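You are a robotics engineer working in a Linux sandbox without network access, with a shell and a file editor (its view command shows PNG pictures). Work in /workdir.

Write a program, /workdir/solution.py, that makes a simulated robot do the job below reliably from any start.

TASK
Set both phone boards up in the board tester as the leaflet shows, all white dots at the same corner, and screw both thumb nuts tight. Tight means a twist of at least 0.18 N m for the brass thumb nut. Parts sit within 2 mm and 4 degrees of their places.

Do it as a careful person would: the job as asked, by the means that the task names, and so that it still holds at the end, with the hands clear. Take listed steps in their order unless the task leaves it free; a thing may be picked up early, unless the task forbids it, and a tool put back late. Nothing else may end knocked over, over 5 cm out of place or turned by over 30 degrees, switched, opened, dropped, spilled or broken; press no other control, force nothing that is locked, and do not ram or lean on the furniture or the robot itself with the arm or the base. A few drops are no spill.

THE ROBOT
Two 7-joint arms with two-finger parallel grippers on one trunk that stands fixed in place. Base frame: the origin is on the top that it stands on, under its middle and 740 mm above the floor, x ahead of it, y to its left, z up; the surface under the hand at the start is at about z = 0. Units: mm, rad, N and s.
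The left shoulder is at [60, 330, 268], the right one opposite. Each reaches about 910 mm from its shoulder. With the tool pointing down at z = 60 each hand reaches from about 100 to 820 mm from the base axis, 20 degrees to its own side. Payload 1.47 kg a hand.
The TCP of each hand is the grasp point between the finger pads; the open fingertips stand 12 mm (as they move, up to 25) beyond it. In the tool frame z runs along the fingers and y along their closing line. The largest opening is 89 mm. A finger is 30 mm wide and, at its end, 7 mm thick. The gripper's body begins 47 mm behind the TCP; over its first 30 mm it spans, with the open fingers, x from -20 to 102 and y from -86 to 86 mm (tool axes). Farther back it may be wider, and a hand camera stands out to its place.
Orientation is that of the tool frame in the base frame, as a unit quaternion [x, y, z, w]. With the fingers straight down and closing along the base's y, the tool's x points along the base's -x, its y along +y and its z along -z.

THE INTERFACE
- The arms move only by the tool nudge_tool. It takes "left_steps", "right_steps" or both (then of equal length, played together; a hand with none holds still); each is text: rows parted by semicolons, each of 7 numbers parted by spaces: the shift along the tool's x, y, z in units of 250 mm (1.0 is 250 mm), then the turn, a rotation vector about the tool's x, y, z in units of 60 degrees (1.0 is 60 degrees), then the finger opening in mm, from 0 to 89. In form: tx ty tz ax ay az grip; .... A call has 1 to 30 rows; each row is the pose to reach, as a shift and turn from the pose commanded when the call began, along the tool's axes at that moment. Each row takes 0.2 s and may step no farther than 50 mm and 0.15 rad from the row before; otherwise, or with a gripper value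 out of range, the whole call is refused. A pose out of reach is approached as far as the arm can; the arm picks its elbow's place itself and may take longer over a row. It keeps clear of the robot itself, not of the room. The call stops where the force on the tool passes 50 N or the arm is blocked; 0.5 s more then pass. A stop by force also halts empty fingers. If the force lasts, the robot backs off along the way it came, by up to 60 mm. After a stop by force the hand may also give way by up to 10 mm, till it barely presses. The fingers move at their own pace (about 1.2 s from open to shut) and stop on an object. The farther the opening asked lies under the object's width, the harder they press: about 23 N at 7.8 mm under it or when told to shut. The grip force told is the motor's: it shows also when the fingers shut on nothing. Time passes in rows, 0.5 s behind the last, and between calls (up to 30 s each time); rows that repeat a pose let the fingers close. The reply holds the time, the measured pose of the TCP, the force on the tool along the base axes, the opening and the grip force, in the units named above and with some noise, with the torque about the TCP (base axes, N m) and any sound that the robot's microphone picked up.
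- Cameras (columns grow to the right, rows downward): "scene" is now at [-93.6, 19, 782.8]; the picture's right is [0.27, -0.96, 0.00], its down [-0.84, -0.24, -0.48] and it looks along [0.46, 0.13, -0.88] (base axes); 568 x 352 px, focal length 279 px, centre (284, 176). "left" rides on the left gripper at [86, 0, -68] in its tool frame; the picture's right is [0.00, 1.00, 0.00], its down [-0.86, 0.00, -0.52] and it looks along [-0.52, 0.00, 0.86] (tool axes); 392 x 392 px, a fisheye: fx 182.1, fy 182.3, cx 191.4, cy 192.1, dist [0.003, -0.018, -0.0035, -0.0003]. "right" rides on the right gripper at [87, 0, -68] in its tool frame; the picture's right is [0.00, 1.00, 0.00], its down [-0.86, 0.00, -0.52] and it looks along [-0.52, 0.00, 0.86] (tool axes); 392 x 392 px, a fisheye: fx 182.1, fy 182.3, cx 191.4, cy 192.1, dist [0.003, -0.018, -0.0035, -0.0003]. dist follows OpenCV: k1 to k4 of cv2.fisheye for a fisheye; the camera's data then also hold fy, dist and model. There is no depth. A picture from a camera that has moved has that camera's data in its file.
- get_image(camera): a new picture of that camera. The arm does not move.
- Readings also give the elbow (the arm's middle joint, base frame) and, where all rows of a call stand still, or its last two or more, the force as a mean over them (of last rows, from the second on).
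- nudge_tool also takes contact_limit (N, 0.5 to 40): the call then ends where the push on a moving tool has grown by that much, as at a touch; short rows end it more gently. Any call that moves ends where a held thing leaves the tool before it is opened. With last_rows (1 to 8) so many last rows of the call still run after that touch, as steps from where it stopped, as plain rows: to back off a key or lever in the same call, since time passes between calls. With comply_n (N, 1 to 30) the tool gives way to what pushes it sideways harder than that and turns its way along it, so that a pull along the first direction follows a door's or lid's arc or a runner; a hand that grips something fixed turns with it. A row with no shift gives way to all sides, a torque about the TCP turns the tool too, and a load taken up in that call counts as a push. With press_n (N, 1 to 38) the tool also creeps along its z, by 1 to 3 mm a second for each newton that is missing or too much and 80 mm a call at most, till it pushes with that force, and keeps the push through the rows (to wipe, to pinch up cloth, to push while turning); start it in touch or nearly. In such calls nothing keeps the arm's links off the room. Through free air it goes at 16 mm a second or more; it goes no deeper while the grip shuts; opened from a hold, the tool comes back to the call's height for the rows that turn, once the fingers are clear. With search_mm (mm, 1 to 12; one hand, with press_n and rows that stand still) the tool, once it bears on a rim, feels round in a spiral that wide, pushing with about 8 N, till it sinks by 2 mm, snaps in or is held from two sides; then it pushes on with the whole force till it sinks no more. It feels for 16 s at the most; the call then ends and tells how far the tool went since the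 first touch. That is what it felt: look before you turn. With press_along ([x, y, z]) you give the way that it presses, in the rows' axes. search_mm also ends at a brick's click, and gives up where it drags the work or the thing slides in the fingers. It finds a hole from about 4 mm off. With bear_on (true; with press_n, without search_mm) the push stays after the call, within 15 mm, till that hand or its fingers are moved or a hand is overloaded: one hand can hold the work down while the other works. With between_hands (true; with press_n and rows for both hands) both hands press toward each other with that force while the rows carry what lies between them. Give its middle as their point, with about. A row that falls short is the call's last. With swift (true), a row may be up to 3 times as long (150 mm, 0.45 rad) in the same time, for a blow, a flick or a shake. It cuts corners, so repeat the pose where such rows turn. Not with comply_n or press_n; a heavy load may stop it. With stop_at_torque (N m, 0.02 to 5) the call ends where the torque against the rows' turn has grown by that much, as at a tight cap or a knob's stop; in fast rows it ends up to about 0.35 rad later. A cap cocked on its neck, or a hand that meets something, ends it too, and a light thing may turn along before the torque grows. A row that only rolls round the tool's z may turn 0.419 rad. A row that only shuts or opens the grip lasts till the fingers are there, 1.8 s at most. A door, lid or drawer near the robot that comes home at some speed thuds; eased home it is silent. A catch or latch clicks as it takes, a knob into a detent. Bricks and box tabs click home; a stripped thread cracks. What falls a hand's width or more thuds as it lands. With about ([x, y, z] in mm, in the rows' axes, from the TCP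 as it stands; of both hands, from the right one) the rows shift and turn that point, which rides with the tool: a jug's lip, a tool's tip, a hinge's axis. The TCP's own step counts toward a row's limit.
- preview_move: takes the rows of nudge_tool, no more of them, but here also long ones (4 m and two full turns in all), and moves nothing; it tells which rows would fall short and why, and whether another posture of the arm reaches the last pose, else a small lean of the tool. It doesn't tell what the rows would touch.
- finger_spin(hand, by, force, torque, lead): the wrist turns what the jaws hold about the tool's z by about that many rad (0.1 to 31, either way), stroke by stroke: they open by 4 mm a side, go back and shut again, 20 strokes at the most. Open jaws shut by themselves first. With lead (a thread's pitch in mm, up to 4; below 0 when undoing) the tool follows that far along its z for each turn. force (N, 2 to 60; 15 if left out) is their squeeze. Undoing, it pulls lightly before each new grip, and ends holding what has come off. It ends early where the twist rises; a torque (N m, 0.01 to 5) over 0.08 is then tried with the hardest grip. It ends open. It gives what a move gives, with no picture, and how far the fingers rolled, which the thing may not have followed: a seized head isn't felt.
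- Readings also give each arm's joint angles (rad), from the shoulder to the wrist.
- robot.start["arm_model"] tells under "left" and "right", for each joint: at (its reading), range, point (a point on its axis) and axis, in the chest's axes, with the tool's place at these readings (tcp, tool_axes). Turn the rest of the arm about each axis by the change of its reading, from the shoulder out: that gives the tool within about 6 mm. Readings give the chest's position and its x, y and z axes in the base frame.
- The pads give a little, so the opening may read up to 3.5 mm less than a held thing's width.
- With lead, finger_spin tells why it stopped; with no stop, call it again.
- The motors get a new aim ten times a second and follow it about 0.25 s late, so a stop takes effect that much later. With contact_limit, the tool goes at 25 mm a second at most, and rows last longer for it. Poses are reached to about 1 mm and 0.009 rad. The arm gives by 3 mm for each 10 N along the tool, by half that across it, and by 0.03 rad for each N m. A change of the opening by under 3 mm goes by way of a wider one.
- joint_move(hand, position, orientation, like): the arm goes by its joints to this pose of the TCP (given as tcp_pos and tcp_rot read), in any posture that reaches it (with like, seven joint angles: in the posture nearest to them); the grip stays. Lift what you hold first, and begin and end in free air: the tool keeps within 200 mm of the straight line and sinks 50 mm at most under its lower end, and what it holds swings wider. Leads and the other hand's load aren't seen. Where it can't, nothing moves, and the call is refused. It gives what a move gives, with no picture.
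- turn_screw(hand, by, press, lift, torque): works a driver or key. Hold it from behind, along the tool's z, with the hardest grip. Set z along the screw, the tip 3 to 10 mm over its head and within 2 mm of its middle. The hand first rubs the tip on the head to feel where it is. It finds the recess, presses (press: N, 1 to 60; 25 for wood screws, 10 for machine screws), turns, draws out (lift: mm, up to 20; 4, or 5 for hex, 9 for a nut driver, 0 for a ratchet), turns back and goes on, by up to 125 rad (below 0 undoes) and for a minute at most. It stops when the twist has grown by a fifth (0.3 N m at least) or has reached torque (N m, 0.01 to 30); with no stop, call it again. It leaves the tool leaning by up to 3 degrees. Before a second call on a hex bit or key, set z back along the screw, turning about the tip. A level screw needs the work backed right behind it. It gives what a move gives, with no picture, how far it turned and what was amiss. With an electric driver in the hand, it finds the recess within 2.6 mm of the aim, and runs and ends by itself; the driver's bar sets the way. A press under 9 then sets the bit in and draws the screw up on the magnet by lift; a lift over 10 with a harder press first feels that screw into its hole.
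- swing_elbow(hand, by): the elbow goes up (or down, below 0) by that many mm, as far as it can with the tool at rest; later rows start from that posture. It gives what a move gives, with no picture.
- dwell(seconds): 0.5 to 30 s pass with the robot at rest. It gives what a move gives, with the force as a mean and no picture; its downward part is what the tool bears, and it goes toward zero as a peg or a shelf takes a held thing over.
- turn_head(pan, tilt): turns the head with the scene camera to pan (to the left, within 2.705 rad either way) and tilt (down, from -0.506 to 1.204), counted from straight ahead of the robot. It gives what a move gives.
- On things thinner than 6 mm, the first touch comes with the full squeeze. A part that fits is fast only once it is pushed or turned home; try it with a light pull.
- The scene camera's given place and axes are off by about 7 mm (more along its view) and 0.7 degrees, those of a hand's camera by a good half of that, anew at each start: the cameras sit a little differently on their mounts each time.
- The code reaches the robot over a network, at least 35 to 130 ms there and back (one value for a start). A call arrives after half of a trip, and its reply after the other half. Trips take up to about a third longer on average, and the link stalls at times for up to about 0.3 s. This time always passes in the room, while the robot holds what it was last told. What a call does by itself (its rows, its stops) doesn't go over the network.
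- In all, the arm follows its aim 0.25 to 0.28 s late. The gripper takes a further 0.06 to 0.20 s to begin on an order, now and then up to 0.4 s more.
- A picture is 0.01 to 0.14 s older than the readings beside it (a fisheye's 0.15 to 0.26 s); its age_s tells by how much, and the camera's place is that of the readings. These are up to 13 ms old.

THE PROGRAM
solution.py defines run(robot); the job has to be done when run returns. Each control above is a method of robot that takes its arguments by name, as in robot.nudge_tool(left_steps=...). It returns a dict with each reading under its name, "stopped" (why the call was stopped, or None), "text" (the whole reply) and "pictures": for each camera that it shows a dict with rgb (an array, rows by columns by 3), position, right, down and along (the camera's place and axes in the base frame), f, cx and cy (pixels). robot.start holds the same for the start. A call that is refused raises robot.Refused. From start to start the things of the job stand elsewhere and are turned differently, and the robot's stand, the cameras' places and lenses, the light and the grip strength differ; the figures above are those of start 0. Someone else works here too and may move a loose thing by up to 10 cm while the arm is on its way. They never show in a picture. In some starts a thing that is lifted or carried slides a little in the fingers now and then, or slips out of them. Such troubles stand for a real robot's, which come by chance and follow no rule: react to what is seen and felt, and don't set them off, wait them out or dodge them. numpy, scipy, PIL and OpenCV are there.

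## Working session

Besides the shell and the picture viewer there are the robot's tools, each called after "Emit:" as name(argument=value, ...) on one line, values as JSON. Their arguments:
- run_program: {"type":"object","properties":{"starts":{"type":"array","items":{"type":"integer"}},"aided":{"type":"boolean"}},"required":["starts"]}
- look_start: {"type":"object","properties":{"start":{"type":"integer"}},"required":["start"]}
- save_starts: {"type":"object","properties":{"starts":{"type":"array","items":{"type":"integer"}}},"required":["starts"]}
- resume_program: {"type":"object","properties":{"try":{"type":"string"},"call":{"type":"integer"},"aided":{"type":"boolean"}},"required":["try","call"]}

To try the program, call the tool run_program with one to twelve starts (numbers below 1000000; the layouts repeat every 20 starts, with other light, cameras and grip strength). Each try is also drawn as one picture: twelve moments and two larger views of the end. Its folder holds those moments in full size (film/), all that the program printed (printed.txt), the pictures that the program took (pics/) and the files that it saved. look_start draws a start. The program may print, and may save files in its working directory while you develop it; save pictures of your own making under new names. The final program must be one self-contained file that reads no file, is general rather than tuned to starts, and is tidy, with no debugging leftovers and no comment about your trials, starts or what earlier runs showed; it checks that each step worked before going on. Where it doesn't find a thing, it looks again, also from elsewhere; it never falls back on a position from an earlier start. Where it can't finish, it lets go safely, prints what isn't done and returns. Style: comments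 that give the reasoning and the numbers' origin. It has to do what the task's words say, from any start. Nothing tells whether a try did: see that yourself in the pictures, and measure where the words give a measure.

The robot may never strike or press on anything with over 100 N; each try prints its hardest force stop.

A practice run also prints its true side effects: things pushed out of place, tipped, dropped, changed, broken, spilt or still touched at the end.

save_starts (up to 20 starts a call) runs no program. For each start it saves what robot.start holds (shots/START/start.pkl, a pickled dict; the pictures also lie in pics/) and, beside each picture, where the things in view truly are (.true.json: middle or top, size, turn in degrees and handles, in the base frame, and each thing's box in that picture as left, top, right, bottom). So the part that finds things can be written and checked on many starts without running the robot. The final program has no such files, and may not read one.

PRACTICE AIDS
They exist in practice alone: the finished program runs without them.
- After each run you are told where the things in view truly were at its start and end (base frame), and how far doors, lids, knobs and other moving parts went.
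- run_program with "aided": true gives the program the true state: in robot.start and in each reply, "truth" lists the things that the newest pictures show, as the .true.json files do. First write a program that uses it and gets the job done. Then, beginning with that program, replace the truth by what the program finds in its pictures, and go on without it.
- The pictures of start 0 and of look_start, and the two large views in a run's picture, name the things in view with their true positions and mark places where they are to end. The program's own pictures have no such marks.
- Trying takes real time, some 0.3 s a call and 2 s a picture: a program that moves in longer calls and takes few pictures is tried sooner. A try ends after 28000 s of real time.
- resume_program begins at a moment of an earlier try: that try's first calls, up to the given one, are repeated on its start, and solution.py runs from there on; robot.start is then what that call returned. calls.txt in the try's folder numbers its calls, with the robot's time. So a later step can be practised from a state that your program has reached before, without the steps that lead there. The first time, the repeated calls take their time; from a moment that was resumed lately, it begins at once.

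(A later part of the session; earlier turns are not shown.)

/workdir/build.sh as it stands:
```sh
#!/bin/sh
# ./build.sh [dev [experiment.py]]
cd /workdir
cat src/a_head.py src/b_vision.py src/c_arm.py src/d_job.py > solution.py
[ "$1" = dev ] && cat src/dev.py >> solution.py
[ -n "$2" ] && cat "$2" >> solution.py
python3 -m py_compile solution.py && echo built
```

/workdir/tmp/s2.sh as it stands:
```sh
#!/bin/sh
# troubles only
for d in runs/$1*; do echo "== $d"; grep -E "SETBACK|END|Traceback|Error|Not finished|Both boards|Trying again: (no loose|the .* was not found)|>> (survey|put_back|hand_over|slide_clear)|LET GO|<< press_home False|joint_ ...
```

```bash
cd /workdir; tmp/s2.sh 050 140 | grep -v "joint_move\|^      t:\|SETBACK let go\|SLIDE"; for d in runs/050*; do grep -A1 finger_spin $d/printed.txt | grep -c "rose to the torque"; done; echo; awk '$1+0>=108 && $1+0<=131' runs/049_start227/printed.txt | cut -c1-190; echo;  awk '$1+0>=275 && $1+0<=296' runs/049_start227/printed.txt | cut -c1-190
```

```text
== runs/050_start235
 215.8 SETBACK the logic board slipped out of the fingers
 288.6 SETBACK the pressure plate slipped out of the fingers
 340.3 SETBACK the pressure plate is not in the hand as it should be
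 340.3 >> put_back
 531.8 >> put_back
Both boards are set up in the tester and both thumb nuts are tight.
 930.0 END real 664 s, calls 702, looks 66
== runs/050_start236
Both boards are set up in the tester and both thumb nuts are tight.
 910.8 END real 639 s, calls 563, looks 54
== runs/050_start237
 151.2 << press_home False
 285.6 << press_home False
 370.5 >> put_back
 537.1 >> put_back
Both boards are set up in the tester and both thumb nuts are tight.
 943.2 END real 658 s, calls 617, looks 56
== runs/050_start239
 497.0 SETBACK the thumb nut slipped out of the fingers
Both boards are set up in the tester and both thumb nuts are tight.
 883.5 END real 603 s, calls 567, looks 54
== runs/050_start243
Both boards are set up in the tester and both thumb nuts are tight.
 859.3 END real 579 s, calls 496, looks 48
3
3
3
3
3

 109.0   grip 18.0 gap 25.7 force 27.5 F [-0.4, -0.6, -0.9] z 36.3
 109.7 #105 look 11 left [387.2 -65.6 35.9] yaw -75.5 lean [-0.1  0.5] j7 -23 elbow z 514 
 109.7    best_fit signal board [386.34 -64.78 16.50] yaw -75.27 tilt 0.1 q 0.88
 109.7    note held says [387.26 -65.88 16.58] yaw -75.54 tilt 0.1 bias [-1.29  0.62  0.08] TRUE [387.0, -67.0] yaw -75.0 tilt 1 z [17.0, 20.0]
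 114.8 #110 look 12 left [384.1 86.8 99.2] yaw -20.9 lean [-0.1  0.7] j7 16 elbow z 560 
 114.8    best_fit signal board [383.01 86.48 79.74] yaw -20.64 tilt 0.4 q 0.92
 114.8 SLIDE signal board [0.00 0.00 -0.10] yaw -0.00 tilt 0.1 q 0.92
 114.8    follow held says [384.46 86.65 79.83] yaw -20.92 tilt 0.4 bias [-1.29  0.68  0.08] TRUE [384.0, 86.0] yaw -21.0 tilt 1 z [80.0, 84.0]
 114.8    fit_edges tester base [416.81 72.57 -0.21] yaw -20.69 tilt 0.0 q 1.00 n 93 TRUE [416.0, 72.0] yaw -21.0 tilt 0 z [0.0, 58.0] 
 114.8    fit_edges locating plate [417.26 72.56 19.79] yaw -20.62 tilt 0.0 q 0.95 n 82 TRUE [417.0, 72.0] yaw -21.0 tilt 0 z [20.0, 29.0] 
 117.1 #113 TEXT ['stopped in row 3 (left hand): the held thing left the tool; the commanded pose is now the measured one']
 117.1 #113   approach in 2 calls miss [ 0.59 -0.85 35.48] rot [-0.05  0.   -0.11]
 124.4 #115   feel from [ 0.59 -0.85 42.98] TOUCH miss [ 0.29 -0.15  0.88] rot [-0.03  0.11 -0.11] z 51.2 F [0.5, 0.1, 0.3] gap 18.0
 124.4   settle in 0 calls miss [ 0.29 -0.15  0.  ]
 125.6   grip 36.0 gap 35.9 force 0.0 F [0.5, 0.0, 0.6] z 51.1
 128.5   grip 89.0 gap 88.6 force 0.1 F [0.0, -1.1, 0.4] z 100.7
 128.5 >> sits signal board
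 130.8 #124 look 13 left [384.0 87.0 98.6] yaw -20.5 lean [-0.1  0.4] j7 17 elbow z 560 
 130.8    fit_edges tester base [416.66 72.74 0.07] yaw -20.64 tilt 0.0 q 0.99 n 123 TRUE [416.0, 72.0] yaw -21.0 tilt 0 z [0.0, 58.0] 
 130.8    fit_edges locating plate [417.23 72.62 20.07] yaw -20.65 tilt 0.0 q 0.93 n 112 TRUE [417.0, 72.0] yaw -21.0 tilt 0 z [20.0, 29.0] 
 130.8 OFF signal board [-2.74 -1.95 0.00] yaw 0.02 tilt 0.0 q 0.34  TRUE [447.0, 144.0] yaw -9.0 tilt 180 z [0.0, 3.0]
 130.8    fit_edges signal board [413.98 71.76 26.07] yaw -20.63 tilt 0.0 q 0.34 n 28 TRUE [447.0, 144.0] yaw -9.0 tilt 180 z [0.0, 3.0] 
 130.8    spot signal board ['0.31 [449.23 108.62]', '0.17 [523.23 106.62]', '0.16 [467.23  40.62]', '0.16 [527.23 190.62]']
 130.8    measure signal board [453.81 107.09 35.79] yaw 66.78 tilt 0.0 q 0.41 n 38 TRUE [447.0, 144.0] yaw -9.0 tilt 180 z [0.0, 3.0] 
 130.8    spot signal board ['0.25 [451.23 118.62]', '0.18 [527.23 196.62]', '0.17 [469.23  34.62]', '0.16 [365.23 114.62]']
 130.8    measure signal board [455.91 114.41 21.32] yaw 62.51 tilt 46.2 q 0.43 n 30 TRUE [447.0, 144.0] yaw -9.0 tilt 180 z [0.0, 3.0] 
 130.8    spot signal board ['0.19 [475.23  90.62]', '0.19 [447.23  20.62]', '0.18 [351.23 122.62]', '0.17 [337.23 196.62]']
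 130.8 << sits False
 130.8 SETBACK the signal board is not in its place
 130.8 >> recover

 277.3 #274   feel from [-0.47 -0.46 15.99] free miss [ 0.33  0.44 -0.01] rot [ 0.    0.   -0.16] z 42.7 F [-0.3, 0.2, 0.6] gap 36.1
 278.8   settle in 2 calls miss [0.23 0.24 0.45]
 280.7   grip 18.0 gap 26.1 force 26.9 F [0.4, 0.3, -0.3] z 44.0
 281.5 #279 look 25 left [327.4 -184.7 43.6] yaw -105.8 lean [-0.  0.] j7 -23 elbow z 461 
 281.5    best_fit signal board [327.07 -183.33 22.51] yaw -105.73 tilt 0.1 q 0.96
 281.5    note held says [327.34 -184.98 23.61] yaw -105.81 tilt 0.0 bias [-1.51  0.71  1.1 ] TRUE [327.0, -186.0] yaw -106.0 tilt 1 z [24.0, 27.0]
 287.4 #284 look 26 left [383.6 86.0 98.9] yaw -20.5 lean [-0.2  0.2] j7 16 elbow z 562 
 287.4    best_fit signal board [382.25 85.68 77.78] yaw -20.47 tilt 0.4 q 0.92
 287.4 SLIDE signal board [-0.00 -0.00 -0.04] yaw -0.00 tilt 0.0 q 0.92
 287.4    follow held says [383.91 85.80 78.88] yaw -20.55 tilt 0.3 bias [-1.51  0.69  1.1 ] TRUE [384.0, 85.0] yaw -21.0 tilt 0 z [79.0, 83.0]
 287.4    fit_edges tester base [416.98 72.70 -0.52] yaw -20.61 tilt 0.0 q 1.00 n 92 TRUE [416.0, 72.0] yaw -21.0 tilt 0 z [0.0, 58.0] 
 287.4    fit_edges locating plate [417.26 72.67 19.48] yaw -20.50 tilt 0.0 q 0.95 n 82 TRUE [417.0, 72.0] yaw -21.0 tilt 0 z [20.0, 29.0] 
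 293.2 #290   approach in 5 calls miss [ 0.76 -0.45  2.88] rot [ 0.26  0.18 -0.12]
 294.4 #291   feel from [ 0.76 -0.45 10.38] TOUCH miss [ 0.86 -0.75 10.38] rot [ 0.24  0.07 -0.12] z 60.7 F [0.4, 0.1, -0.2] gap 26.1
 294.4 SETBACK the signal board met something over its pocket
 294.4 >> recover
 295.5 >> put_back
```

```bash
cd /workdir; ./build.sh; wc -l solution.py; awk 'length>100' solution.py; python3 -m pyflakes solution.py 2>&1 | head; grep -n -i -E "truth|open\(|pickle|debug|\bstart [0-9]|trial|\bruns?\b|TODO" solution.py; python3 - <<'EOF'
import ast,re
s=open('/workdir/solution.py').read(); t=ast.parse(s)
names=[n.name for n in ast.walk(t) if isinstance(n,(ast.FunctionDef,ast.ClassDef))]+[x.id for n in t.body if isinstance(n,ast.Assign) for tg in n.targets for x in ast.walk(tg) if isinstance(x,ast.Name)]
print('used once:',[n for n in set(names) if len(re.findall(r'\b'+n+r'\b',s))<2])
EOF
cp solution.py tmp/final_b.py; md5sum solution.py
```

```text
built
1993 solution.py
python3.13: No module named pyflakes
799:        """Run through the poses; returns why the robot stopped early, or None. Twenty rows
1181:        # pressure plate's other end up by 8 mm, so the first is only run halfway down till
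1418:                # Down a leaning thing's slope the fingertips just run off it; nor is it any
1985:def run(robot):
used once: []
9090660f68a17ea8a54124033c415ea7  solution.py
```

Emit:
run_program(starts=[300,301,302,303,304])

```text
start 300: the program ran to its end; ended at 957 s after 573 calls; force stops 0; side effects: none; picture: runs/051_start300/film.png
truly, at the start (base frame, mm): tester base middle [256.0, 22.0, 29.0], turned 85.0 degrees; locating plate middle [370.0, 289.0, 22.0], turned -103.0 degrees; signal board middle [489.0, -83.0, 19.0], turned -101.0 degrees; pin plate middle [453.0, 270.0, 22.0], turned -103.0 degrees; logic board middle [418.0, -69.0, 19.0], turned -101.0 degrees; pressure plate middle [287.0, 308.0, 21.0], turned -103.0 degrees; brass thumb nut middle [241.0, -213.0, 8.0], turned -54.0 degrees; brass thumb nut middle [493.0, -173.0, 17.0], turned -91.0 degrees; board rest middle [448.0, -103.0, 9.0], turned -101.0 degrees; insulating tape middle [660.0, -450.0, 10.0], turned -90.0 degrees; plate rest middle [370.0, 289.0, 9.0], turned -103.0 degrees; board tester leaflet middle [659.0, 14.0, 133.0], turned -88.0 degrees
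truly, at the end (base frame, mm): tester base middle [256.0, 22.0, 29.0], turned 84.0 degrees; locating plate middle [257.0, 22.0, 25.0], turned 84.0 degrees; pin plate middle [256.0, 23.0, 34.0], turned 84.0 degrees; logic board middle [257.0, 23.0, 37.0], turned 84.0 degrees; pressure plate middle [256.0, 22.0, 42.0], turned 84.0 degrees; brass thumb nut middle [261.0, 70.0, 54.0], turned -135.0 degrees; brass thumb nut middle [251.0, -25.0, 54.0], turned 22.0 degrees; plate rest middle [370.0, 289.0, 9.0], turned -103.0 degrees; board rest middle [448.0, -103.0, 9.0], turned -101.0 degrees; board tester leaflet middle [659.0, 14.0, 133.0], turned -88.0 degrees
Both boards are set up in the tester and both thumb nuts are tight.

start 301: the program ran to its end; ended at 906 s after 582 calls; force stops 0; side effects: none; picture: runs/051_start301/film.png
truly, at the start (base frame, mm): tester base middle [305.0, 63.0, 29.0], turned -82.0 degrees; locating plate middle [334.0, 304.0, 22.0], turned -95.0 degrees; signal board middle [427.0, -123.0, 19.0], turned -98.0 degrees; pin plate middle [419.0, 296.0, 22.0], turned -95.0 degrees; logic board middle [356.0, -114.0, 19.0], turned -98.0 degrees; pressure plate middle [249.0, 312.0, 21.0], turned -95.0 degrees; brass thumb nut middle [158.0, -149.0, 8.0], turned -84.0 degrees; brass thumb nut middle [437.0, -215.0, 17.0], turned 73.0 degrees; board rest middle [388.0, -146.0, 9.0], turned -98.0 degrees; board tester leaflet middle [589.0, -7.0, 133.0], turned -89.0 degrees; plate rest middle [334.0, 304.0, 9.0], turned -95.0 degrees; insulating tape middle [660.0, -450.0, 10.0], turned -90.0 degrees
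truly, at the end (base frame, mm): tester base middle [305.0, 63.0, 29.0], turned -82.0 degrees; locating plate middle [305.0, 63.0, 25.0], turned -82.0 degrees; pin plate middle [305.0, 63.0, 34.0], turned -82.0 degrees; logic board middle [305.0, 63.0, 37.0], turned -82.0 degrees; pressure plate middle [305.0, 63.0, 42.0], turned -82.0 degrees; brass thumb nut middle [312.0, 15.0, 54.0], turned 78.0 degrees; brass thumb nut middle [298.0, 110.0, 54.0], turned -93.0 degrees; board rest middle [388.0, -146.0, 9.0], turned -98.0 degrees; board tester leaflet middle [589.0, -7.0, 133.0], turned -89.0 degrees; plate rest middle [334.0, 304.0, 9.0], turned -95.0 degrees
Trying again: the thumb nut slipped out of the fingers
Both boards are set up in the tester and both thumb nuts are tight.

start 302: the program ran to its end; ended at 874 s after 558 calls; force stops 0; side effects: none; picture: runs/051_start302/film.png
truly, at the start (base frame, mm): tester base middle [133.0, 95.0, 29.0], turned 92.0 degrees; locating plate middle [325.0, 362.0, 22.0], turned -73.0 degrees; signal board middle [348.0, 65.0, 19.0], turned -89.0 degrees; pin plate middle [406.0, 387.0, 22.0], turned -73.0 degrees; logic board middle [276.0, 63.0, 19.0], turned -89.0 degrees; pressure plate middle [244.0, 336.0, 21.0], turned -73.0 degrees; brass thumb nut middle [388.0, -199.0, 8.0], turned 35.0 degrees; brass thumb nut middle [463.0, -48.0, 8.0], turned -25.0 degrees; board tester leaflet middle [609.0, 150.0, 133.0], turned -90.0 degrees; plate rest middle [325.0, 362.0, 9.0], turned -73.0 degrees; board rest middle [312.0, 36.0, 9.0], turned -89.0 degrees
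truly, at the end (base frame, mm): tester base middle [132.0, 95.0, 29.0], turned 92.0 degrees; locating plate middle [132.0, 95.0, 25.0], turned 92.0 degrees; pin plate middle [133.0, 95.0, 34.0], turned 92.0 degrees; logic board middle [133.0, 95.0, 37.0], turned 92.0 degrees; pressure plate middle [132.0, 96.0, 42.0], turned 92.0 degrees; brass thumb nut middle [131.0, 143.0, 54.0], turned -49.0 degrees; brass thumb nut middle [134.0, 47.0, 54.0], turned 121.0 degrees; board rest middle [312.0, 36.0, 9.0], turned -89.0 degrees; plate rest middle [325.0, 362.0, 9.0], turned -73.0 degrees
Both boards are set up in the tester and both thumb nuts are tight.

start 303: the program ran to its end; ended at 878 s after 516 calls; force stops 0; side effects: none; picture: runs/051_start303/film.png
truly, at the start (base frame, mm): tester base middle [267.0, 104.0, 29.0], turned -160.0 degrees; locating plate middle [347.0, 304.0, 22.0], turned -106.0 degrees; signal board middle [359.0, -56.0, 19.0], turned -82.0 degrees; pin plate middle [429.0, 281.0, 22.0], turned -106.0 degrees; logic board middle [288.0, -66.0, 19.0], turned -82.0 degrees; pressure plate middle [265.0, 327.0, 21.0], turned -106.0 degrees; brass thumb nut middle [340.0, -150.0, 17.0], turned -162.0 degrees; brass thumb nut middle [493.0, -182.0, 8.0], turned 103.0 degrees; board rest middle [328.0, -89.0, 9.0], turned -82.0 degrees; plate rest middle [347.0, 304.0, 9.0], turned -106.0 degrees; board tester leaflet middle [633.0, 71.0, 133.0], turned -93.0 degrees; insulating tape middle [660.0, -450.0, 10.0], turned -90.0 degrees
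truly, at the end (base frame, mm): tester base middle [267.0, 105.0, 29.0], turned -160.0 degrees; locating plate middle [268.0, 104.0, 25.0], turned -160.0 degrees; pin plate middle [267.0, 105.0, 34.0], turned -160.0 degrees; logic board middle [268.0, 104.0, 37.0], turned -160.0 degrees; pressure plate middle [268.0, 104.0, 42.0], turned -160.0 degrees; brass thumb nut middle [313.0, 121.0, 54.0], turned 27.0 degrees; brass thumb nut middle [222.0, 88.0, 54.0], turned -173.0 degrees; board rest middle [328.0, -89.0, 9.0], turned -82.0 degrees; plate rest middle [347.0, 304.0, 9.0], turned -106.0 degrees; board tester leaflet middle [633.0, 71.0, 133.0], turned -93.0 degrees
Both boards are set up in the tester and both thumb nuts are tight.

start 304: the program ran to its end; ended at 851 s after 517 calls; force stops 0; side effects: none; picture: runs/051_start304/film.png
truly, at the start (base frame, mm): tester base middle [400.0, 205.0, 29.0], turned -5.0 degrees; locating plate middle [402.0, 369.0, 22.0], turned -100.0 degrees; signal board middle [294.0, 88.0, 19.0], turned -88.0 degrees; pin plate middle [486.0, 355.0, 22.0], turned -100.0 degrees; logic board middle [222.0, 86.0, 19.0], turned -88.0 degrees; pressure plate middle [318.0, 383.0, 21.0], turned -100.0 degrees; brass thumb nut middle [416.0, -96.0, 8.0], turned 134.0 degrees; brass thumb nut middle [488.0, -4.0, 8.0], turned -38.0 degrees; plate rest middle [402.0, 369.0, 9.0], turned -100.0 degrees; board tester leaflet middle [665.0, 200.0, 133.0], turned -91.0 degrees; board rest middle [259.0, 59.0, 9.0], turned -88.0 degrees
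truly, at the end (base frame, mm): tester base middle [400.0, 205.0, 29.0], turned -5.0 degrees; locating plate middle [400.0, 206.0, 25.0], turned -5.0 degrees; pin plate middle [401.0, 206.0, 34.0], turned -6.0 degrees; logic board middle [401.0, 205.0, 37.0], turned -5.0 degrees; pressure plate middle [401.0, 205.0, 42.0], turned -5.0 degrees; brass thumb nut middle [448.0, 201.0, 54.0], turned 68.0 degrees; brass thumb nut middle [353.0, 210.0, 54.0], turned 73.0 degrees; board tester leaflet middle [665.0, 200.0, 133.0], turned -91.0 degrees; plate rest middle [402.0, 369.0, 9.0], turned -100.0 degrees; board rest middle [259.0, 59.0, 9.0], turned -88.0 degrees
Both boards are set up in the tester and both thumb nuts are tight.
```

```bash
cd /workdir; md5sum solution.py tmp/final_b.py; ls runs | tail -6; ls runs/051_start300; grep -n finger_spin runs/051_start300/calls.txt | cut -c1-330
```

```text
9090660f68a17ea8a54124033c415ea7  solution.py
9090660f68a17ea8a54124033c415ea7  tmp/final_b.py
050_start243
051_start300
051_start301
051_start302
051_start303
051_start304
calls.txt
film
film.png
pics
printed.txt
solution.py
383:383 473.6 s finger_spin
437:437 590.8 s finger_spin
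456:456 675.6 s finger_spin
475:475 710.9 s finger_spin
503:503 805.5 s finger_spin
528:528 907.5 s finger_spin
559:559 945.6 s finger_spin
```

View /workdir/runs/051_start301/film.png

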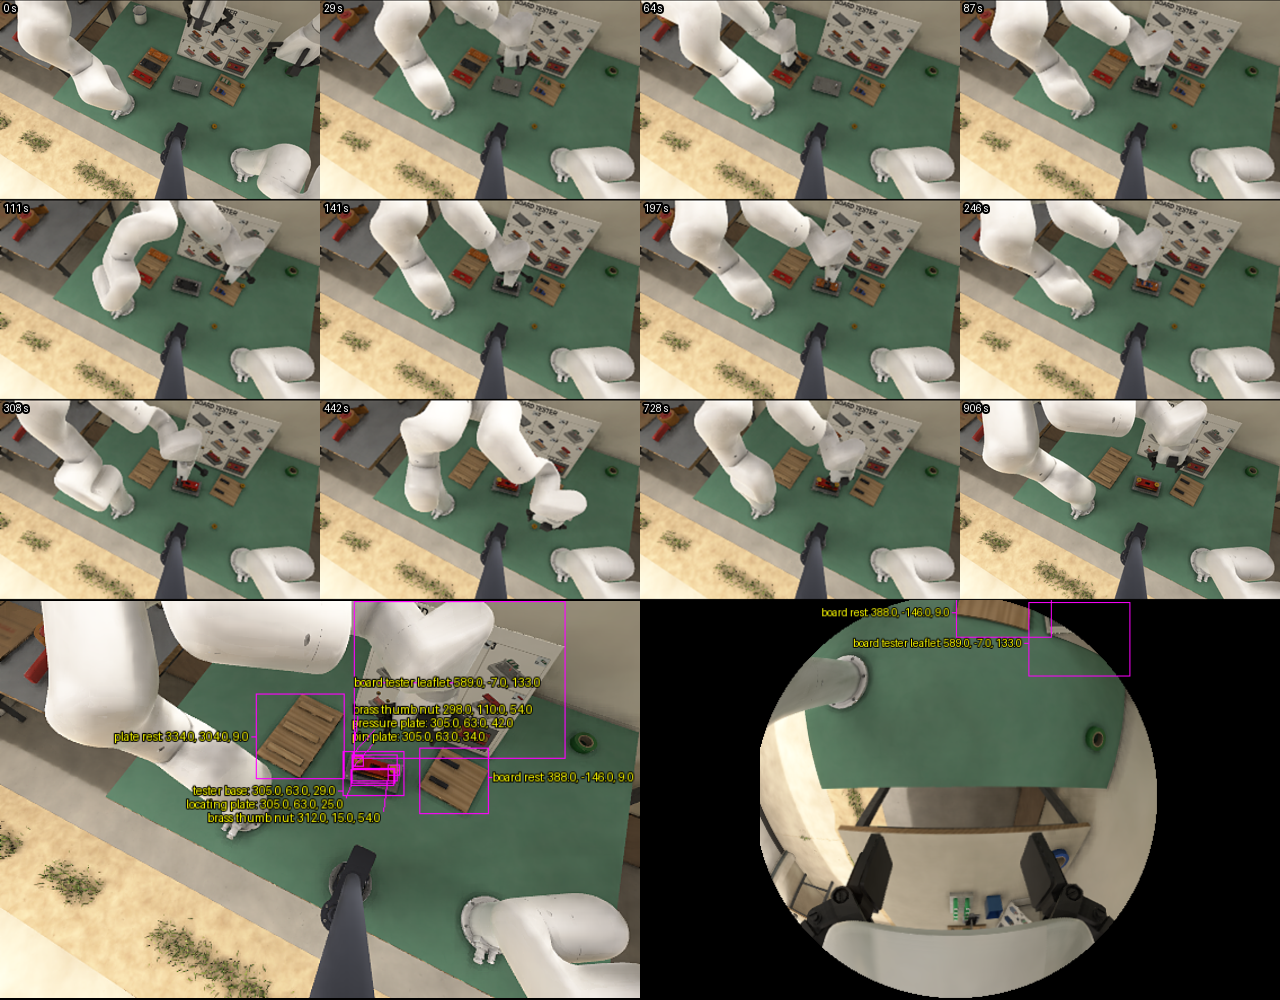

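```bash
cd /workdir; md5sum solution.py tmp/final_b.py; ls runs | tail -5
```

```text
9090660f68a17ea8a54124033c415ea7  solution.py
9090660f68a17ea8a54124033c415ea7  tmp/final_b.py
051_start300
051_start301
051_start302
051_start303
051_start304
```

Emit:
run_program(starts=[305,306,307,308,309])

```text
start 305: the program ran to its end; ended at 884 s after 585 calls; force stops 0; side effects: none; picture: runs/052_start305/film.png
truly, at the start (base frame, mm): tester base middle [398.0, 79.0, 29.0], turned 173.0 degrees; locating plate middle [409.0, 235.0, 22.0], turned -95.0 degrees; signal board middle [464.0, -45.0, 19.0], turned -65.0 degrees; pin plate middle [494.0, 228.0, 22.0], turned -95.0 degrees; logic board middle [398.0, -76.0, 19.0], turned -65.0 degrees; pressure plate middle [325.0, 243.0, 21.0], turned -95.0 degrees; brass thumb nut middle [205.0, -55.0, 8.0], turned -102.0 degrees; brass thumb nut middle [533.0, -56.0, 13.0], turned 108.0 degrees; plate rest middle [409.0, 235.0, 9.0], turned -95.0 degrees; board rest middle [443.0, -86.0, 9.0], turned -65.0 degrees; board tester leaflet middle [658.0, 35.0, 133.0], turned -89.0 degrees; insulating tape middle [660.0, -400.0, 10.0], turned -90.0 degrees
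truly, at the end (base frame, mm): tester base middle [398.0, 79.0, 29.0], turned 173.0 degrees; locating plate middle [399.0, 79.0, 25.0], turned 173.0 degrees; pin plate middle [398.0, 79.0, 34.0], turned 173.0 degrees; logic board middle [398.0, 79.0, 37.0], turned 173.0 degrees; pressure plate middle [398.0, 79.0, 42.0], turned 173.0 degrees; brass thumb nut middle [351.0, 85.0, 54.0], turned -143.0 degrees; brass thumb nut middle [446.0, 74.0, 54.0], turned 105.0 degrees; plate rest middle [409.0, 235.0, 9.0], turned -95.0 degrees; board rest middle [443.0, -86.0, 9.0], turned -65.0 degrees; board tester leaflet middle [658.0, 35.0, 133.0], turned -89.0 degrees
Both boards are set up in the tester and both thumb nuts are tight.

start 306: the program ran to its end; ended at 863 s after 521 calls; force stops 0; side effects: none; picture: runs/052_start306/film.png
truly, at the start (base frame, mm): tester base middle [330.0, 229.0, 29.0], turned -13.0 degrees; locating plate middle [308.0, 430.0, 22.0], turned -68.0 degrees; signal board middle [283.0, 100.0, 19.0], turned -78.0 degrees; pin plate middle [387.0, 461.0, 22.0], turned -68.0 degrees; logic board middle [213.0, 85.0, 19.0], turned -78.0 degrees; pressure plate middle [229.0, 399.0, 21.0], turned -68.0 degrees; brass thumb nut middle [310.0, -146.0, 8.0], turned -64.0 degrees; brass thumb nut middle [460.0, -102.0, 8.0], turned -129.0 degrees; plate rest middle [308.0, 430.0, 9.0], turned -68.0 degrees; board tester leaflet middle [644.0, 93.0, 133.0], turned -90.0 degrees; board rest middle [254.0, 65.0, 9.0], turned -78.0 degrees
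truly, at the end (base frame, mm): tester base middle [330.0, 232.0, 29.0], turned -10.0 degrees; locating plate middle [330.0, 232.0, 25.0], turned -10.0 degrees; pin plate middle [330.0, 232.0, 34.0], turned -10.0 degrees; logic board middle [330.0, 233.0, 37.0], turned -10.0 degrees; pressure plate middle [330.0, 233.0, 42.0], turned -11.0 degrees; brass thumb nut middle [283.0, 241.0, 54.0], turned 46.0 degrees; brass thumb nut middle [377.0, 224.0, 54.0], turned 129.0 degrees; board rest middle [254.0, 65.0, 9.0], turned -78.0 degrees; plate rest middle [308.0, 430.0, 9.0], turned -68.0 degrees; board tester leaflet middle [644.0, 93.0, 133.0], turned -90.0 degrees
Both boards are set up in the tester and both thumb nuts are tight.

start 307: the program ran to its end; ended at 842 s after 598 calls; force stops 0; side effects: none; picture: runs/052_start307/film.png
truly, at the start (base frame, mm): tester base middle [416.0, 72.0, 29.0], turned -21.0 degrees; locating plate middle [258.0, 283.0, 22.0], turned -101.0 degrees; signal board middle [386.0, -67.0, 19.0], turned -76.0 degrees; pin plate middle [342.0, 267.0, 22.0], turned -101.0 degrees; logic board middle [317.0, -85.0, 19.0], turned -76.0 degrees; pressure plate middle [175.0, 299.0, 21.0], turned -101.0 degrees; brass thumb nut middle [326.0, -172.0, 17.0], turned 59.0 degrees; brass thumb nut middle [483.0, -89.0, 8.0], turned -33.0 degrees; board tester leaflet middle [640.0, 98.0, 133.0], turned -88.0 degrees; board rest middle [358.0, -103.0, 9.0], turned -76.0 degrees; plate rest middle [258.0, 283.0, 9.0], turned -101.0 degrees
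truly, at the end (base frame, mm): tester base middle [415.0, 72.0, 29.0], turned -22.0 degrees; locating plate middle [416.0, 71.0, 25.0], turned -22.0 degrees; pin plate middle [416.0, 71.0, 34.0], turned -22.0 degrees; logic board middle [416.0, 71.0, 37.0], turned -22.0 degrees; pressure plate middle [416.0, 72.0, 42.0], turned -22.0 degrees; brass thumb nut middle [371.0, 89.0, 54.0], turned 150.0 degrees; brass thumb nut middle [460.0, 54.0, 54.0], turned 47.0 degrees; board tester leaflet middle [640.0, 98.0, 133.0], turned -88.0 degrees; board rest middle [358.0, -103.0, 9.0], turned -76.0 degrees; plate rest middle [258.0, 283.0, 9.0], turned -101.0 degrees
Trying again: the locating plate slipped out of the fingers
Trying again: the left arm stopped: stopped in row 19 (left hand): the held thing left the tool; the commanded pose is now the measured one
Both boards are set up in the tester and both thumb nuts are tight.

start 308: the program ran to its end; ended at 881 s after 532 calls; force stops 0; side effects: none; picture: runs/052_start308/film.png
truly, at the start (base frame, mm): tester base middle [368.0, 119.0, 29.0], turned 21.0 degrees; locating plate middle [339.0, 413.0, 22.0], turned -57.0 degrees; signal board middle [309.0, -21.0, 19.0], turned -85.0 degrees; pin plate middle [410.0, 459.0, 22.0], turned -57.0 degrees; logic board middle [237.0, -28.0, 19.0], turned -85.0 degrees; pressure plate middle [268.0, 366.0, 21.0], turned -57.0 degrees; brass thumb nut middle [323.0, -168.0, 8.0], turned 59.0 degrees; brass thumb nut middle [284.0, -119.0, 17.0], turned -139.0 degrees; board tester leaflet middle [599.0, 220.0, 133.0], turned -91.0 degrees; board rest middle [275.0, -53.0, 9.0], turned -85.0 degrees; plate rest middle [339.0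, 413.0, 9.0], turned -57.0 degrees; insulating tape middle [610.0, -350.0, 10.0], turned -90.0 degrees
truly, at the end (base frame, mm): tester base middle [368.0, 120.0, 29.0], turned 21.0 degrees; locating plate middle [368.0, 119.0, 25.0], turned 21.0 degrees; pin plate middle [368.0, 120.0, 34.0], turned 21.0 degrees; logic board middle [368.0, 120.0, 37.0], turned 21.0 degrees; pressure plate middle [368.0, 120.0, 42.0], turned 21.0 degrees; brass thumb nut middle [413.0, 137.0, 54.0], turned 16.0 degrees; brass thumb nut middle [323.0, 103.0, 54.0], turned -91.0 degrees; board tester leaflet middle [599.0, 220.0, 133.0], turned -91.0 degrees; board rest middle [275.0, -53.0, 9.0], turned -85.0 degrees; plate rest middle [339.0, 413.0, 9.0], turned -57.0 degrees
Both boards are set up in the tester and both thumb nuts are tight.

start 309: the program ran to its end; ended at 1195 s after 881 calls; force stops 0; side effects: none; picture: runs/052_start309/film.png
truly, at the start (base frame, mm): tester base middle [334.0, 159.0, 29.0], turned -15.0 degrees; locating plate middle [339.0, 348.0, 22.0], turned -98.0 degrees; signal board middle [406.0, -4.0, 19.0], turned -100.0 degrees; pin plate middle [423.0, 337.0, 22.0], turned -98.0 degrees; logic board middle [335.0, 9.0, 19.0], turned -100.0 degrees; pressure plate middle [255.0, 360.0, 21.0], turned -98.0 degrees; brass thumb nut middle [242.0, -138.0, 8.0], turned 29.0 degrees; brass thumb nut middle [469.0, -148.0, 8.0], turned 112.0 degrees; board rest middle [366.0, -25.0, 9.0], turned -100.0 degrees; board tester leaflet middle [628.0, 66.0, 133.0], turned -83.0 degrees; plate rest middle [339.0, 348.0, 9.0], turned -98.0 degrees
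truly, at the end (base frame, mm): tester base middle [333.0, 159.0, 29.0], turned -15.0 degrees; locating plate middle [333.0, 159.0, 25.0], turned -15.0 degrees; pin plate middle [333.0, 158.0, 34.0], turned -15.0 degrees; logic board middle [333.0, 158.0, 37.0], turned -15.0 degrees; pressure plate middle [333.0, 159.0, 42.0], turned -15.0 degrees; brass thumb nut middle [380.0, 146.0, 54.0], turned -50.0 degrees; brass thumb nut middle [287.0, 171.0, 54.0], turned -152.0 degrees; board rest middle [366.0, -25.0, 9.0], turned -100.0 degrees; board tester leaflet middle [628.0, 66.0, 133.0], turned -83.0 degrees; plate rest middle [339.0, 350.0, 9.0], turned -97.0 degrees
Trying again: the signal board is not in the hand as it should be
Trying again: the logic board is not in the hand as it should be
Trying again: the left arm stopped: stopped in row 1 (left hand): the held thing left the tool; the commanded pose is now the measured one
Trying again: the fingers met something on the way to the logic board
Trying again: the fingers did not close on the logic board
Trying again: the fingers met something on the way to the logic board
Trying again: the fingers met something on the way to the logic board
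Trying again: the logic board had to be slid clear
Trying again: the fingers did not close on the logic board
Trying again: the fingers met something on the way to the logic board
Trying again: the fingers met something on the way to the logic board
Trying again: the logic board had to be slid clear
Both boards are set up in the tester and both thumb nuts are tight.
```

```bash
cd /workdir; md5sum solution.py tmp/final_b.py; ls runs | tail -6; for s in 305 306 307 308 309; do echo "== $s"; cat runs/052_start$s/printed.txt; done; ls runs/052_start309 runs/052_start309/film
```

```text
9090660f68a17ea8a54124033c415ea7  solution.py
9090660f68a17ea8a54124033c415ea7  tmp/final_b.py
051_start304
052_start305
052_start306
052_start307
052_start308
052_start309
== 305
Both boards are set up in the tester and both thumb nuts are tight.
== 306
Both boards are set up in the tester and both thumb nuts are tight.
== 307
Trying again: the locating plate slipped out of the fingers
Trying again: the left arm stopped: stopped in row 19 (left hand): the held thing left the tool; the commanded pose is now the measured one
Both boards are set up in the tester and both thumb nuts are tight.
== 308
Both boards are set up in the tester and both thumb nuts are tight.
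== 309
Trying again: the signal board is not in the hand as it should be
Trying again: the logic board is not in the hand as it should be
Trying again: the left arm stopped: stopped in row 1 (left hand): the held thing left the tool; the commanded pose is now the measured one
Trying again: the fingers met something on the way to the logic board
Trying again: the fingers did not close on the logic board
Trying again: the fingers met something on the way to the logic board
Trying again: the fingers met something on the way to the logic board
Trying again: the logic board had to be slid clear
Trying again: the fingers did not close on the logic board
Trying again: the fingers met something on the way to the logic board
Trying again: the fingers met something on the way to the logic board
Trying again: the logic board had to be slid clear
Both boards are set up in the tester and both thumb nuts are tight.
runs/052_start309:
calls.txt
film
film.png
pics
printed.txt
solution.py

runs/052_start309/film:
00_0s.png
01_42s.png
02_78s.png
03_118s.png
04_166s.png
05_231s.png
06_322s.png
07_447s.png
08_616s.png
09_787s.png
10_1000s.png
11_1195s.png
```

View /workdir/runs/052_start309/film.png

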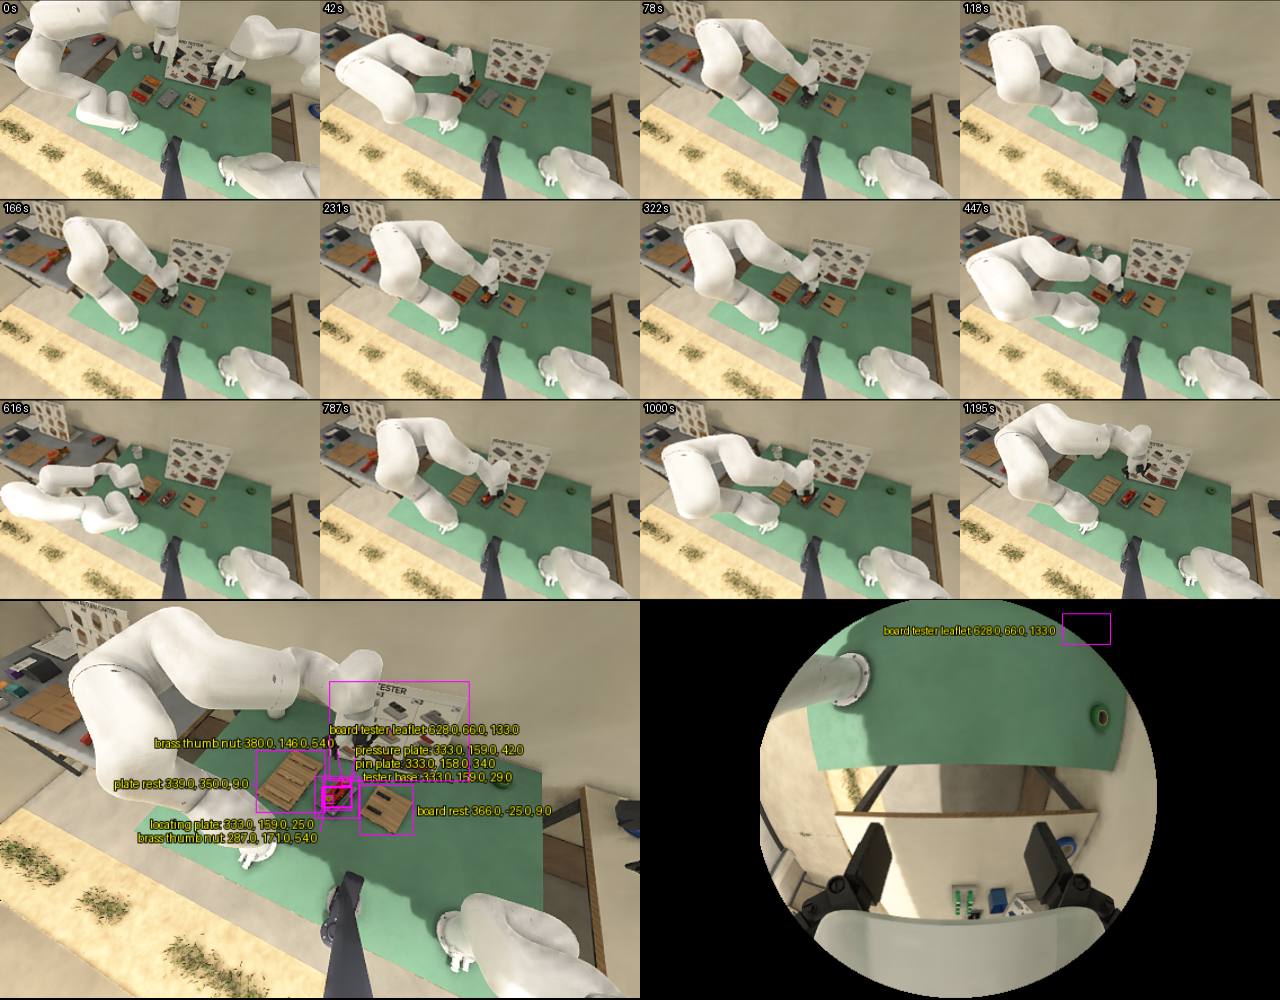

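```bash
cd /workdir; ls runs/052_start309/pics | head -20; ls runs/052_start309/pics | wc -l; head -30 runs/052_start309/calls.txt | cut -c1-200; grep -n "^def \|^class \|    def " solution.py | sed -n 1,200p
```

```text
000_left.json
000_left.png
000_right.json
000_right.png
000_scene.json
000_scene.png
011_left.json
011_left.png
016_left.json
016_left.png
022_left.json
022_left.png
028_left.json
028_left.png
038_left.json
038_left.png
049_left.json
049_left.png
066_left.json
066_left.png
168
1 1.7 s preview_move
2 1.8 s preview_move
3 5.6 s nudge_tool
4 5.8 s preview_move
5 5.9 s preview_move
6 10.5 s nudge_tool
7 14.9 s nudge_tool
8 15.7 s nudge_tool
9 15.9 s get_image
10 16.2 s preview_move
11 16.3 s preview_move
12 18.2 s nudge_tool
13 19.0 s nudge_tool
14 19.1 s get_image
15 19.2 s preview_move
16 19.3 s preview_move
17 23.4 s nudge_tool
18 24.2 s nudge_tool
19 24.3 s get_image
20 24.4 s preview_move
21 24.5 s preview_move
22 28.7 s nudge_tool
23 29.6 s nudge_tool
24 29.6 s get_image
25 31.7 s preview_move
26 31.8 s preview_move
27 31.9 s preview_move
28 32.0 s preview_move
29 32.1 s preview_move
30 36.7 s nudge_tool
29:class Setback(Exception):
33:class Missing(Exception):
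37:class Unfinished(Exception):
43:def wrap(angle):
47:def pose(place=(0, 0, 0), turn=(0, 0, 0)):
55:def level(place, yaw):
59:def shifted(frame, by):
63:def at_height(frame, z):
67:def apply(frame, points):
71:def turn_of(frame):
75:def yaw_of(frame):
79:def tilt_of(frame):
83:def apart(a, b):
88:def close(a, b, distance, angle):
93:def turn_between(a, b):
104:def tool_pose(place, yaw, lean=(0, 0, 0)):
109:def yaw_and_lean(tool):
119:def box(x0, x1, y0, y1):
123:def disc(x, y, radius, count=16):
128:def edge_points(polygon, top, depth, spacing, inset=0.0):
140:def ring_points(x, y, radius, top, depth=0.0, count=10):
146:class Shape:
157:    def is_board(self):
161:    def width(self):
165:    def length(self):
176:def plate(name, colour, width, top, seat, patches=()):
185:def board(name, colour, seat, chips):
198:def underside(shape, colour, height):
241:def fingertip(opening):
247:def finger_corners(opening, side):
277:def greenness(image):
283:def likeness(image, colour):
295:def balanced(rgb):
309:def camera_pose(picture):
314:class View:
317:    def __init__(self, picture, mount, correction, opening):
325:    def correct(self, correction):
337:    def hide(self, corners):
342:    def project(self, points, camera=None):
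352:    def shows(self, pixels):
355:    def colours(self, pixels):
360:    def plan(self, area, z, grain, frame=pose()):
372:def stencil(polygon, yaw, reach, grain):
380:def mean_under(field, mask):
385:def template_score(fields, shape, yaw, grain):
405:def colour_fields(shape, image, seen):
413:def colour_score(view, shape, where):
419:def spot(view, shape, area, z, allowed):
442:def dot_contrast(view, shape, where):
445:    def brightness(points):
456:def find_leaflet(view):
466:        def mean(field, *limits):
480:def centre_leaflet(views, foot):
495:def find_edges(view, shape, where, reach):
530:class Fit:
537:    def good(self):
554:def fit_edges(views, shape, start, spread, reaches=(4, 2.5, 1.5, 1.5), calibrate=False):
562:    def unpack(x):
566:    def misses(x):
591:def best_fit(views, shape, starts, spread):
596:def camera_shift(views, shape, near):
613:def turned_to_dot(views, shape, fit, spread):
625:def leanings(view, shape, rough):
635:    def misfit(x):
644:def can_lie(shape, where):
651:def measure(views, shape, rough):
663:def believable(view, shape, fit):
669:def nut_patch(view, near):
690:def fit_nut(views, near):
704:    def placed(x, axis):
708:    def misfit(x, axis):
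712:            def inside(points):
740:def line(start, end, turn=None, stride=40.0, swing=0.12):
751:class Arm:
754:    def __init__(self, robot, side):
767:    def reading(self, name):
771:    def tool(self):
776:    def gap(self):
779:    def view(self, picture):
782:    def look(self):
786:    def rows(self, poses):
798:    def play(self, poses, **options):
811:    def move(self, poses):
816:    def grip(self, opening):
820:    def holds(self, width):
824:    def rise(self, z=HOVER):
832:    def feel(self, end, limit=TOUCH):
837:    def steer(self, end):
847:    def reaches(self, poses):
850:    def move_joints(self, end, like):
857:    def make_way(self, end):
873:    def approach(self, end, over=0.0, fall=9.0):
883:    def settle(self, end, within):
889:    def press(self, search=0):
896:    def drag(self, end, stride, force):
901:    def spin(self, by, torque):
909:    def clearance(self, tool, opening=OPEN):
918:    def lift_elbow(self):
924:    def bearing(self, tool):
927:    def twist(self, tool):
931:    def route(self, end):
951:    def travel(self, end):
958:    def wound(self):
963:    def park(self):
990:def grip_pose(tips, yaw, lean, width):
995:def grips(shape, face):
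1002:    def grip(yaw, x, lean, width):
1019:def nut_grips(where, cramped):
1026:    def across(yaw, lean, aside, depth=4):
1046:def stood_up(nut):
1051:def viewpoint(arm, tool, where, shape):
1060:def hull(shape, where, margin=0.0):
1065:def lowest(shape, where):
1069:def span(shape, held):
1074:def grounded(views, shape, where):
1083:def between_pads(shape, held):
1093:class Load:
1097:    def __init__(self, shape, held):
1103:    def note(self, view):
1110:    def follow(self, view):
1121:def fingertips(tool, width):
1128:def clutter(view, tips, floor):
1137:def bite(shape, where, tool):
1146:def meeting(arm):
1162:class Job:
1163:    def __init__(self, robot):
1187:    def other(self, arm):
1190:    def choose(self, options, arms=None, opening=OPEN):
1216:    def look_at(self, shape, where, z=HOVER, turn=None, leans=(0, 20, 40), arms=None):
1218:        def options(arm):
1234:    def locate_leaflet(self):
1250:    def allowed(self, places):
1258:    def spot(self, view, shape, area, z):
1265:    def survey(self, turn):
1275:    def sightings(self, shape):
1293:    def examine(self, view, shape, near):
1308:    def find_tester(self):
1322:    def calibrate(self):
1337:    def measure_stack(self, view, shape):
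1358:    def inspect(self, shape):
1360:        def options(arm):
1375:    def doubt(self, view, shape, where, tool):
1387:    def failed_elsewhere(self, shape, where):
1391:    def slide_clear(self, shape, where):
1400:        def blocked(centre, size):
1408:        def options(_):
1435:    def take(self, shape, where, tool, slack):
1468:    def check_hold(self):
1472:    def let_go(self):
1479:    def aim(self, place):
1500:    def free_spots(self, size):
1509:        def within(point, distance):
1526:    def put_back(self):
1551:    def hand_over(self, shape):
1579:    def recover(self):
1596:    def close_in(self, shape):
1600:        def is_at(arm, station):
1604:        def options(arm):
1639:    def examine_part(self, view, shape, near):
1648:    def second_look(self, view, face, where, tool):
1661:    def put_board(self, shape):
1674:    def put_plate(self, shape):
1692:    def sits(self, shape):
1709:    def press_home(self, shape, where, seat):
1730:    def square_up(self, shape, over_seat):
1744:    def stack_next(self):
1781:    def measure_nut(self, near):
1815:    def fetch_nut(self):
1841:    def over_post(self, post):
1843:        def options(arm):
1854:    def put_nut(self, post):
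1873:    def inspect_nut(self, post):
1896:    def reach_for_nut(self, tool):
1905:    def turn_next(self):
1934:    def step(self):
1952:    def work(self):
1968:    def stand_clear(self):
1979:    def left_to_do(self):
1985:def run(robot):
```

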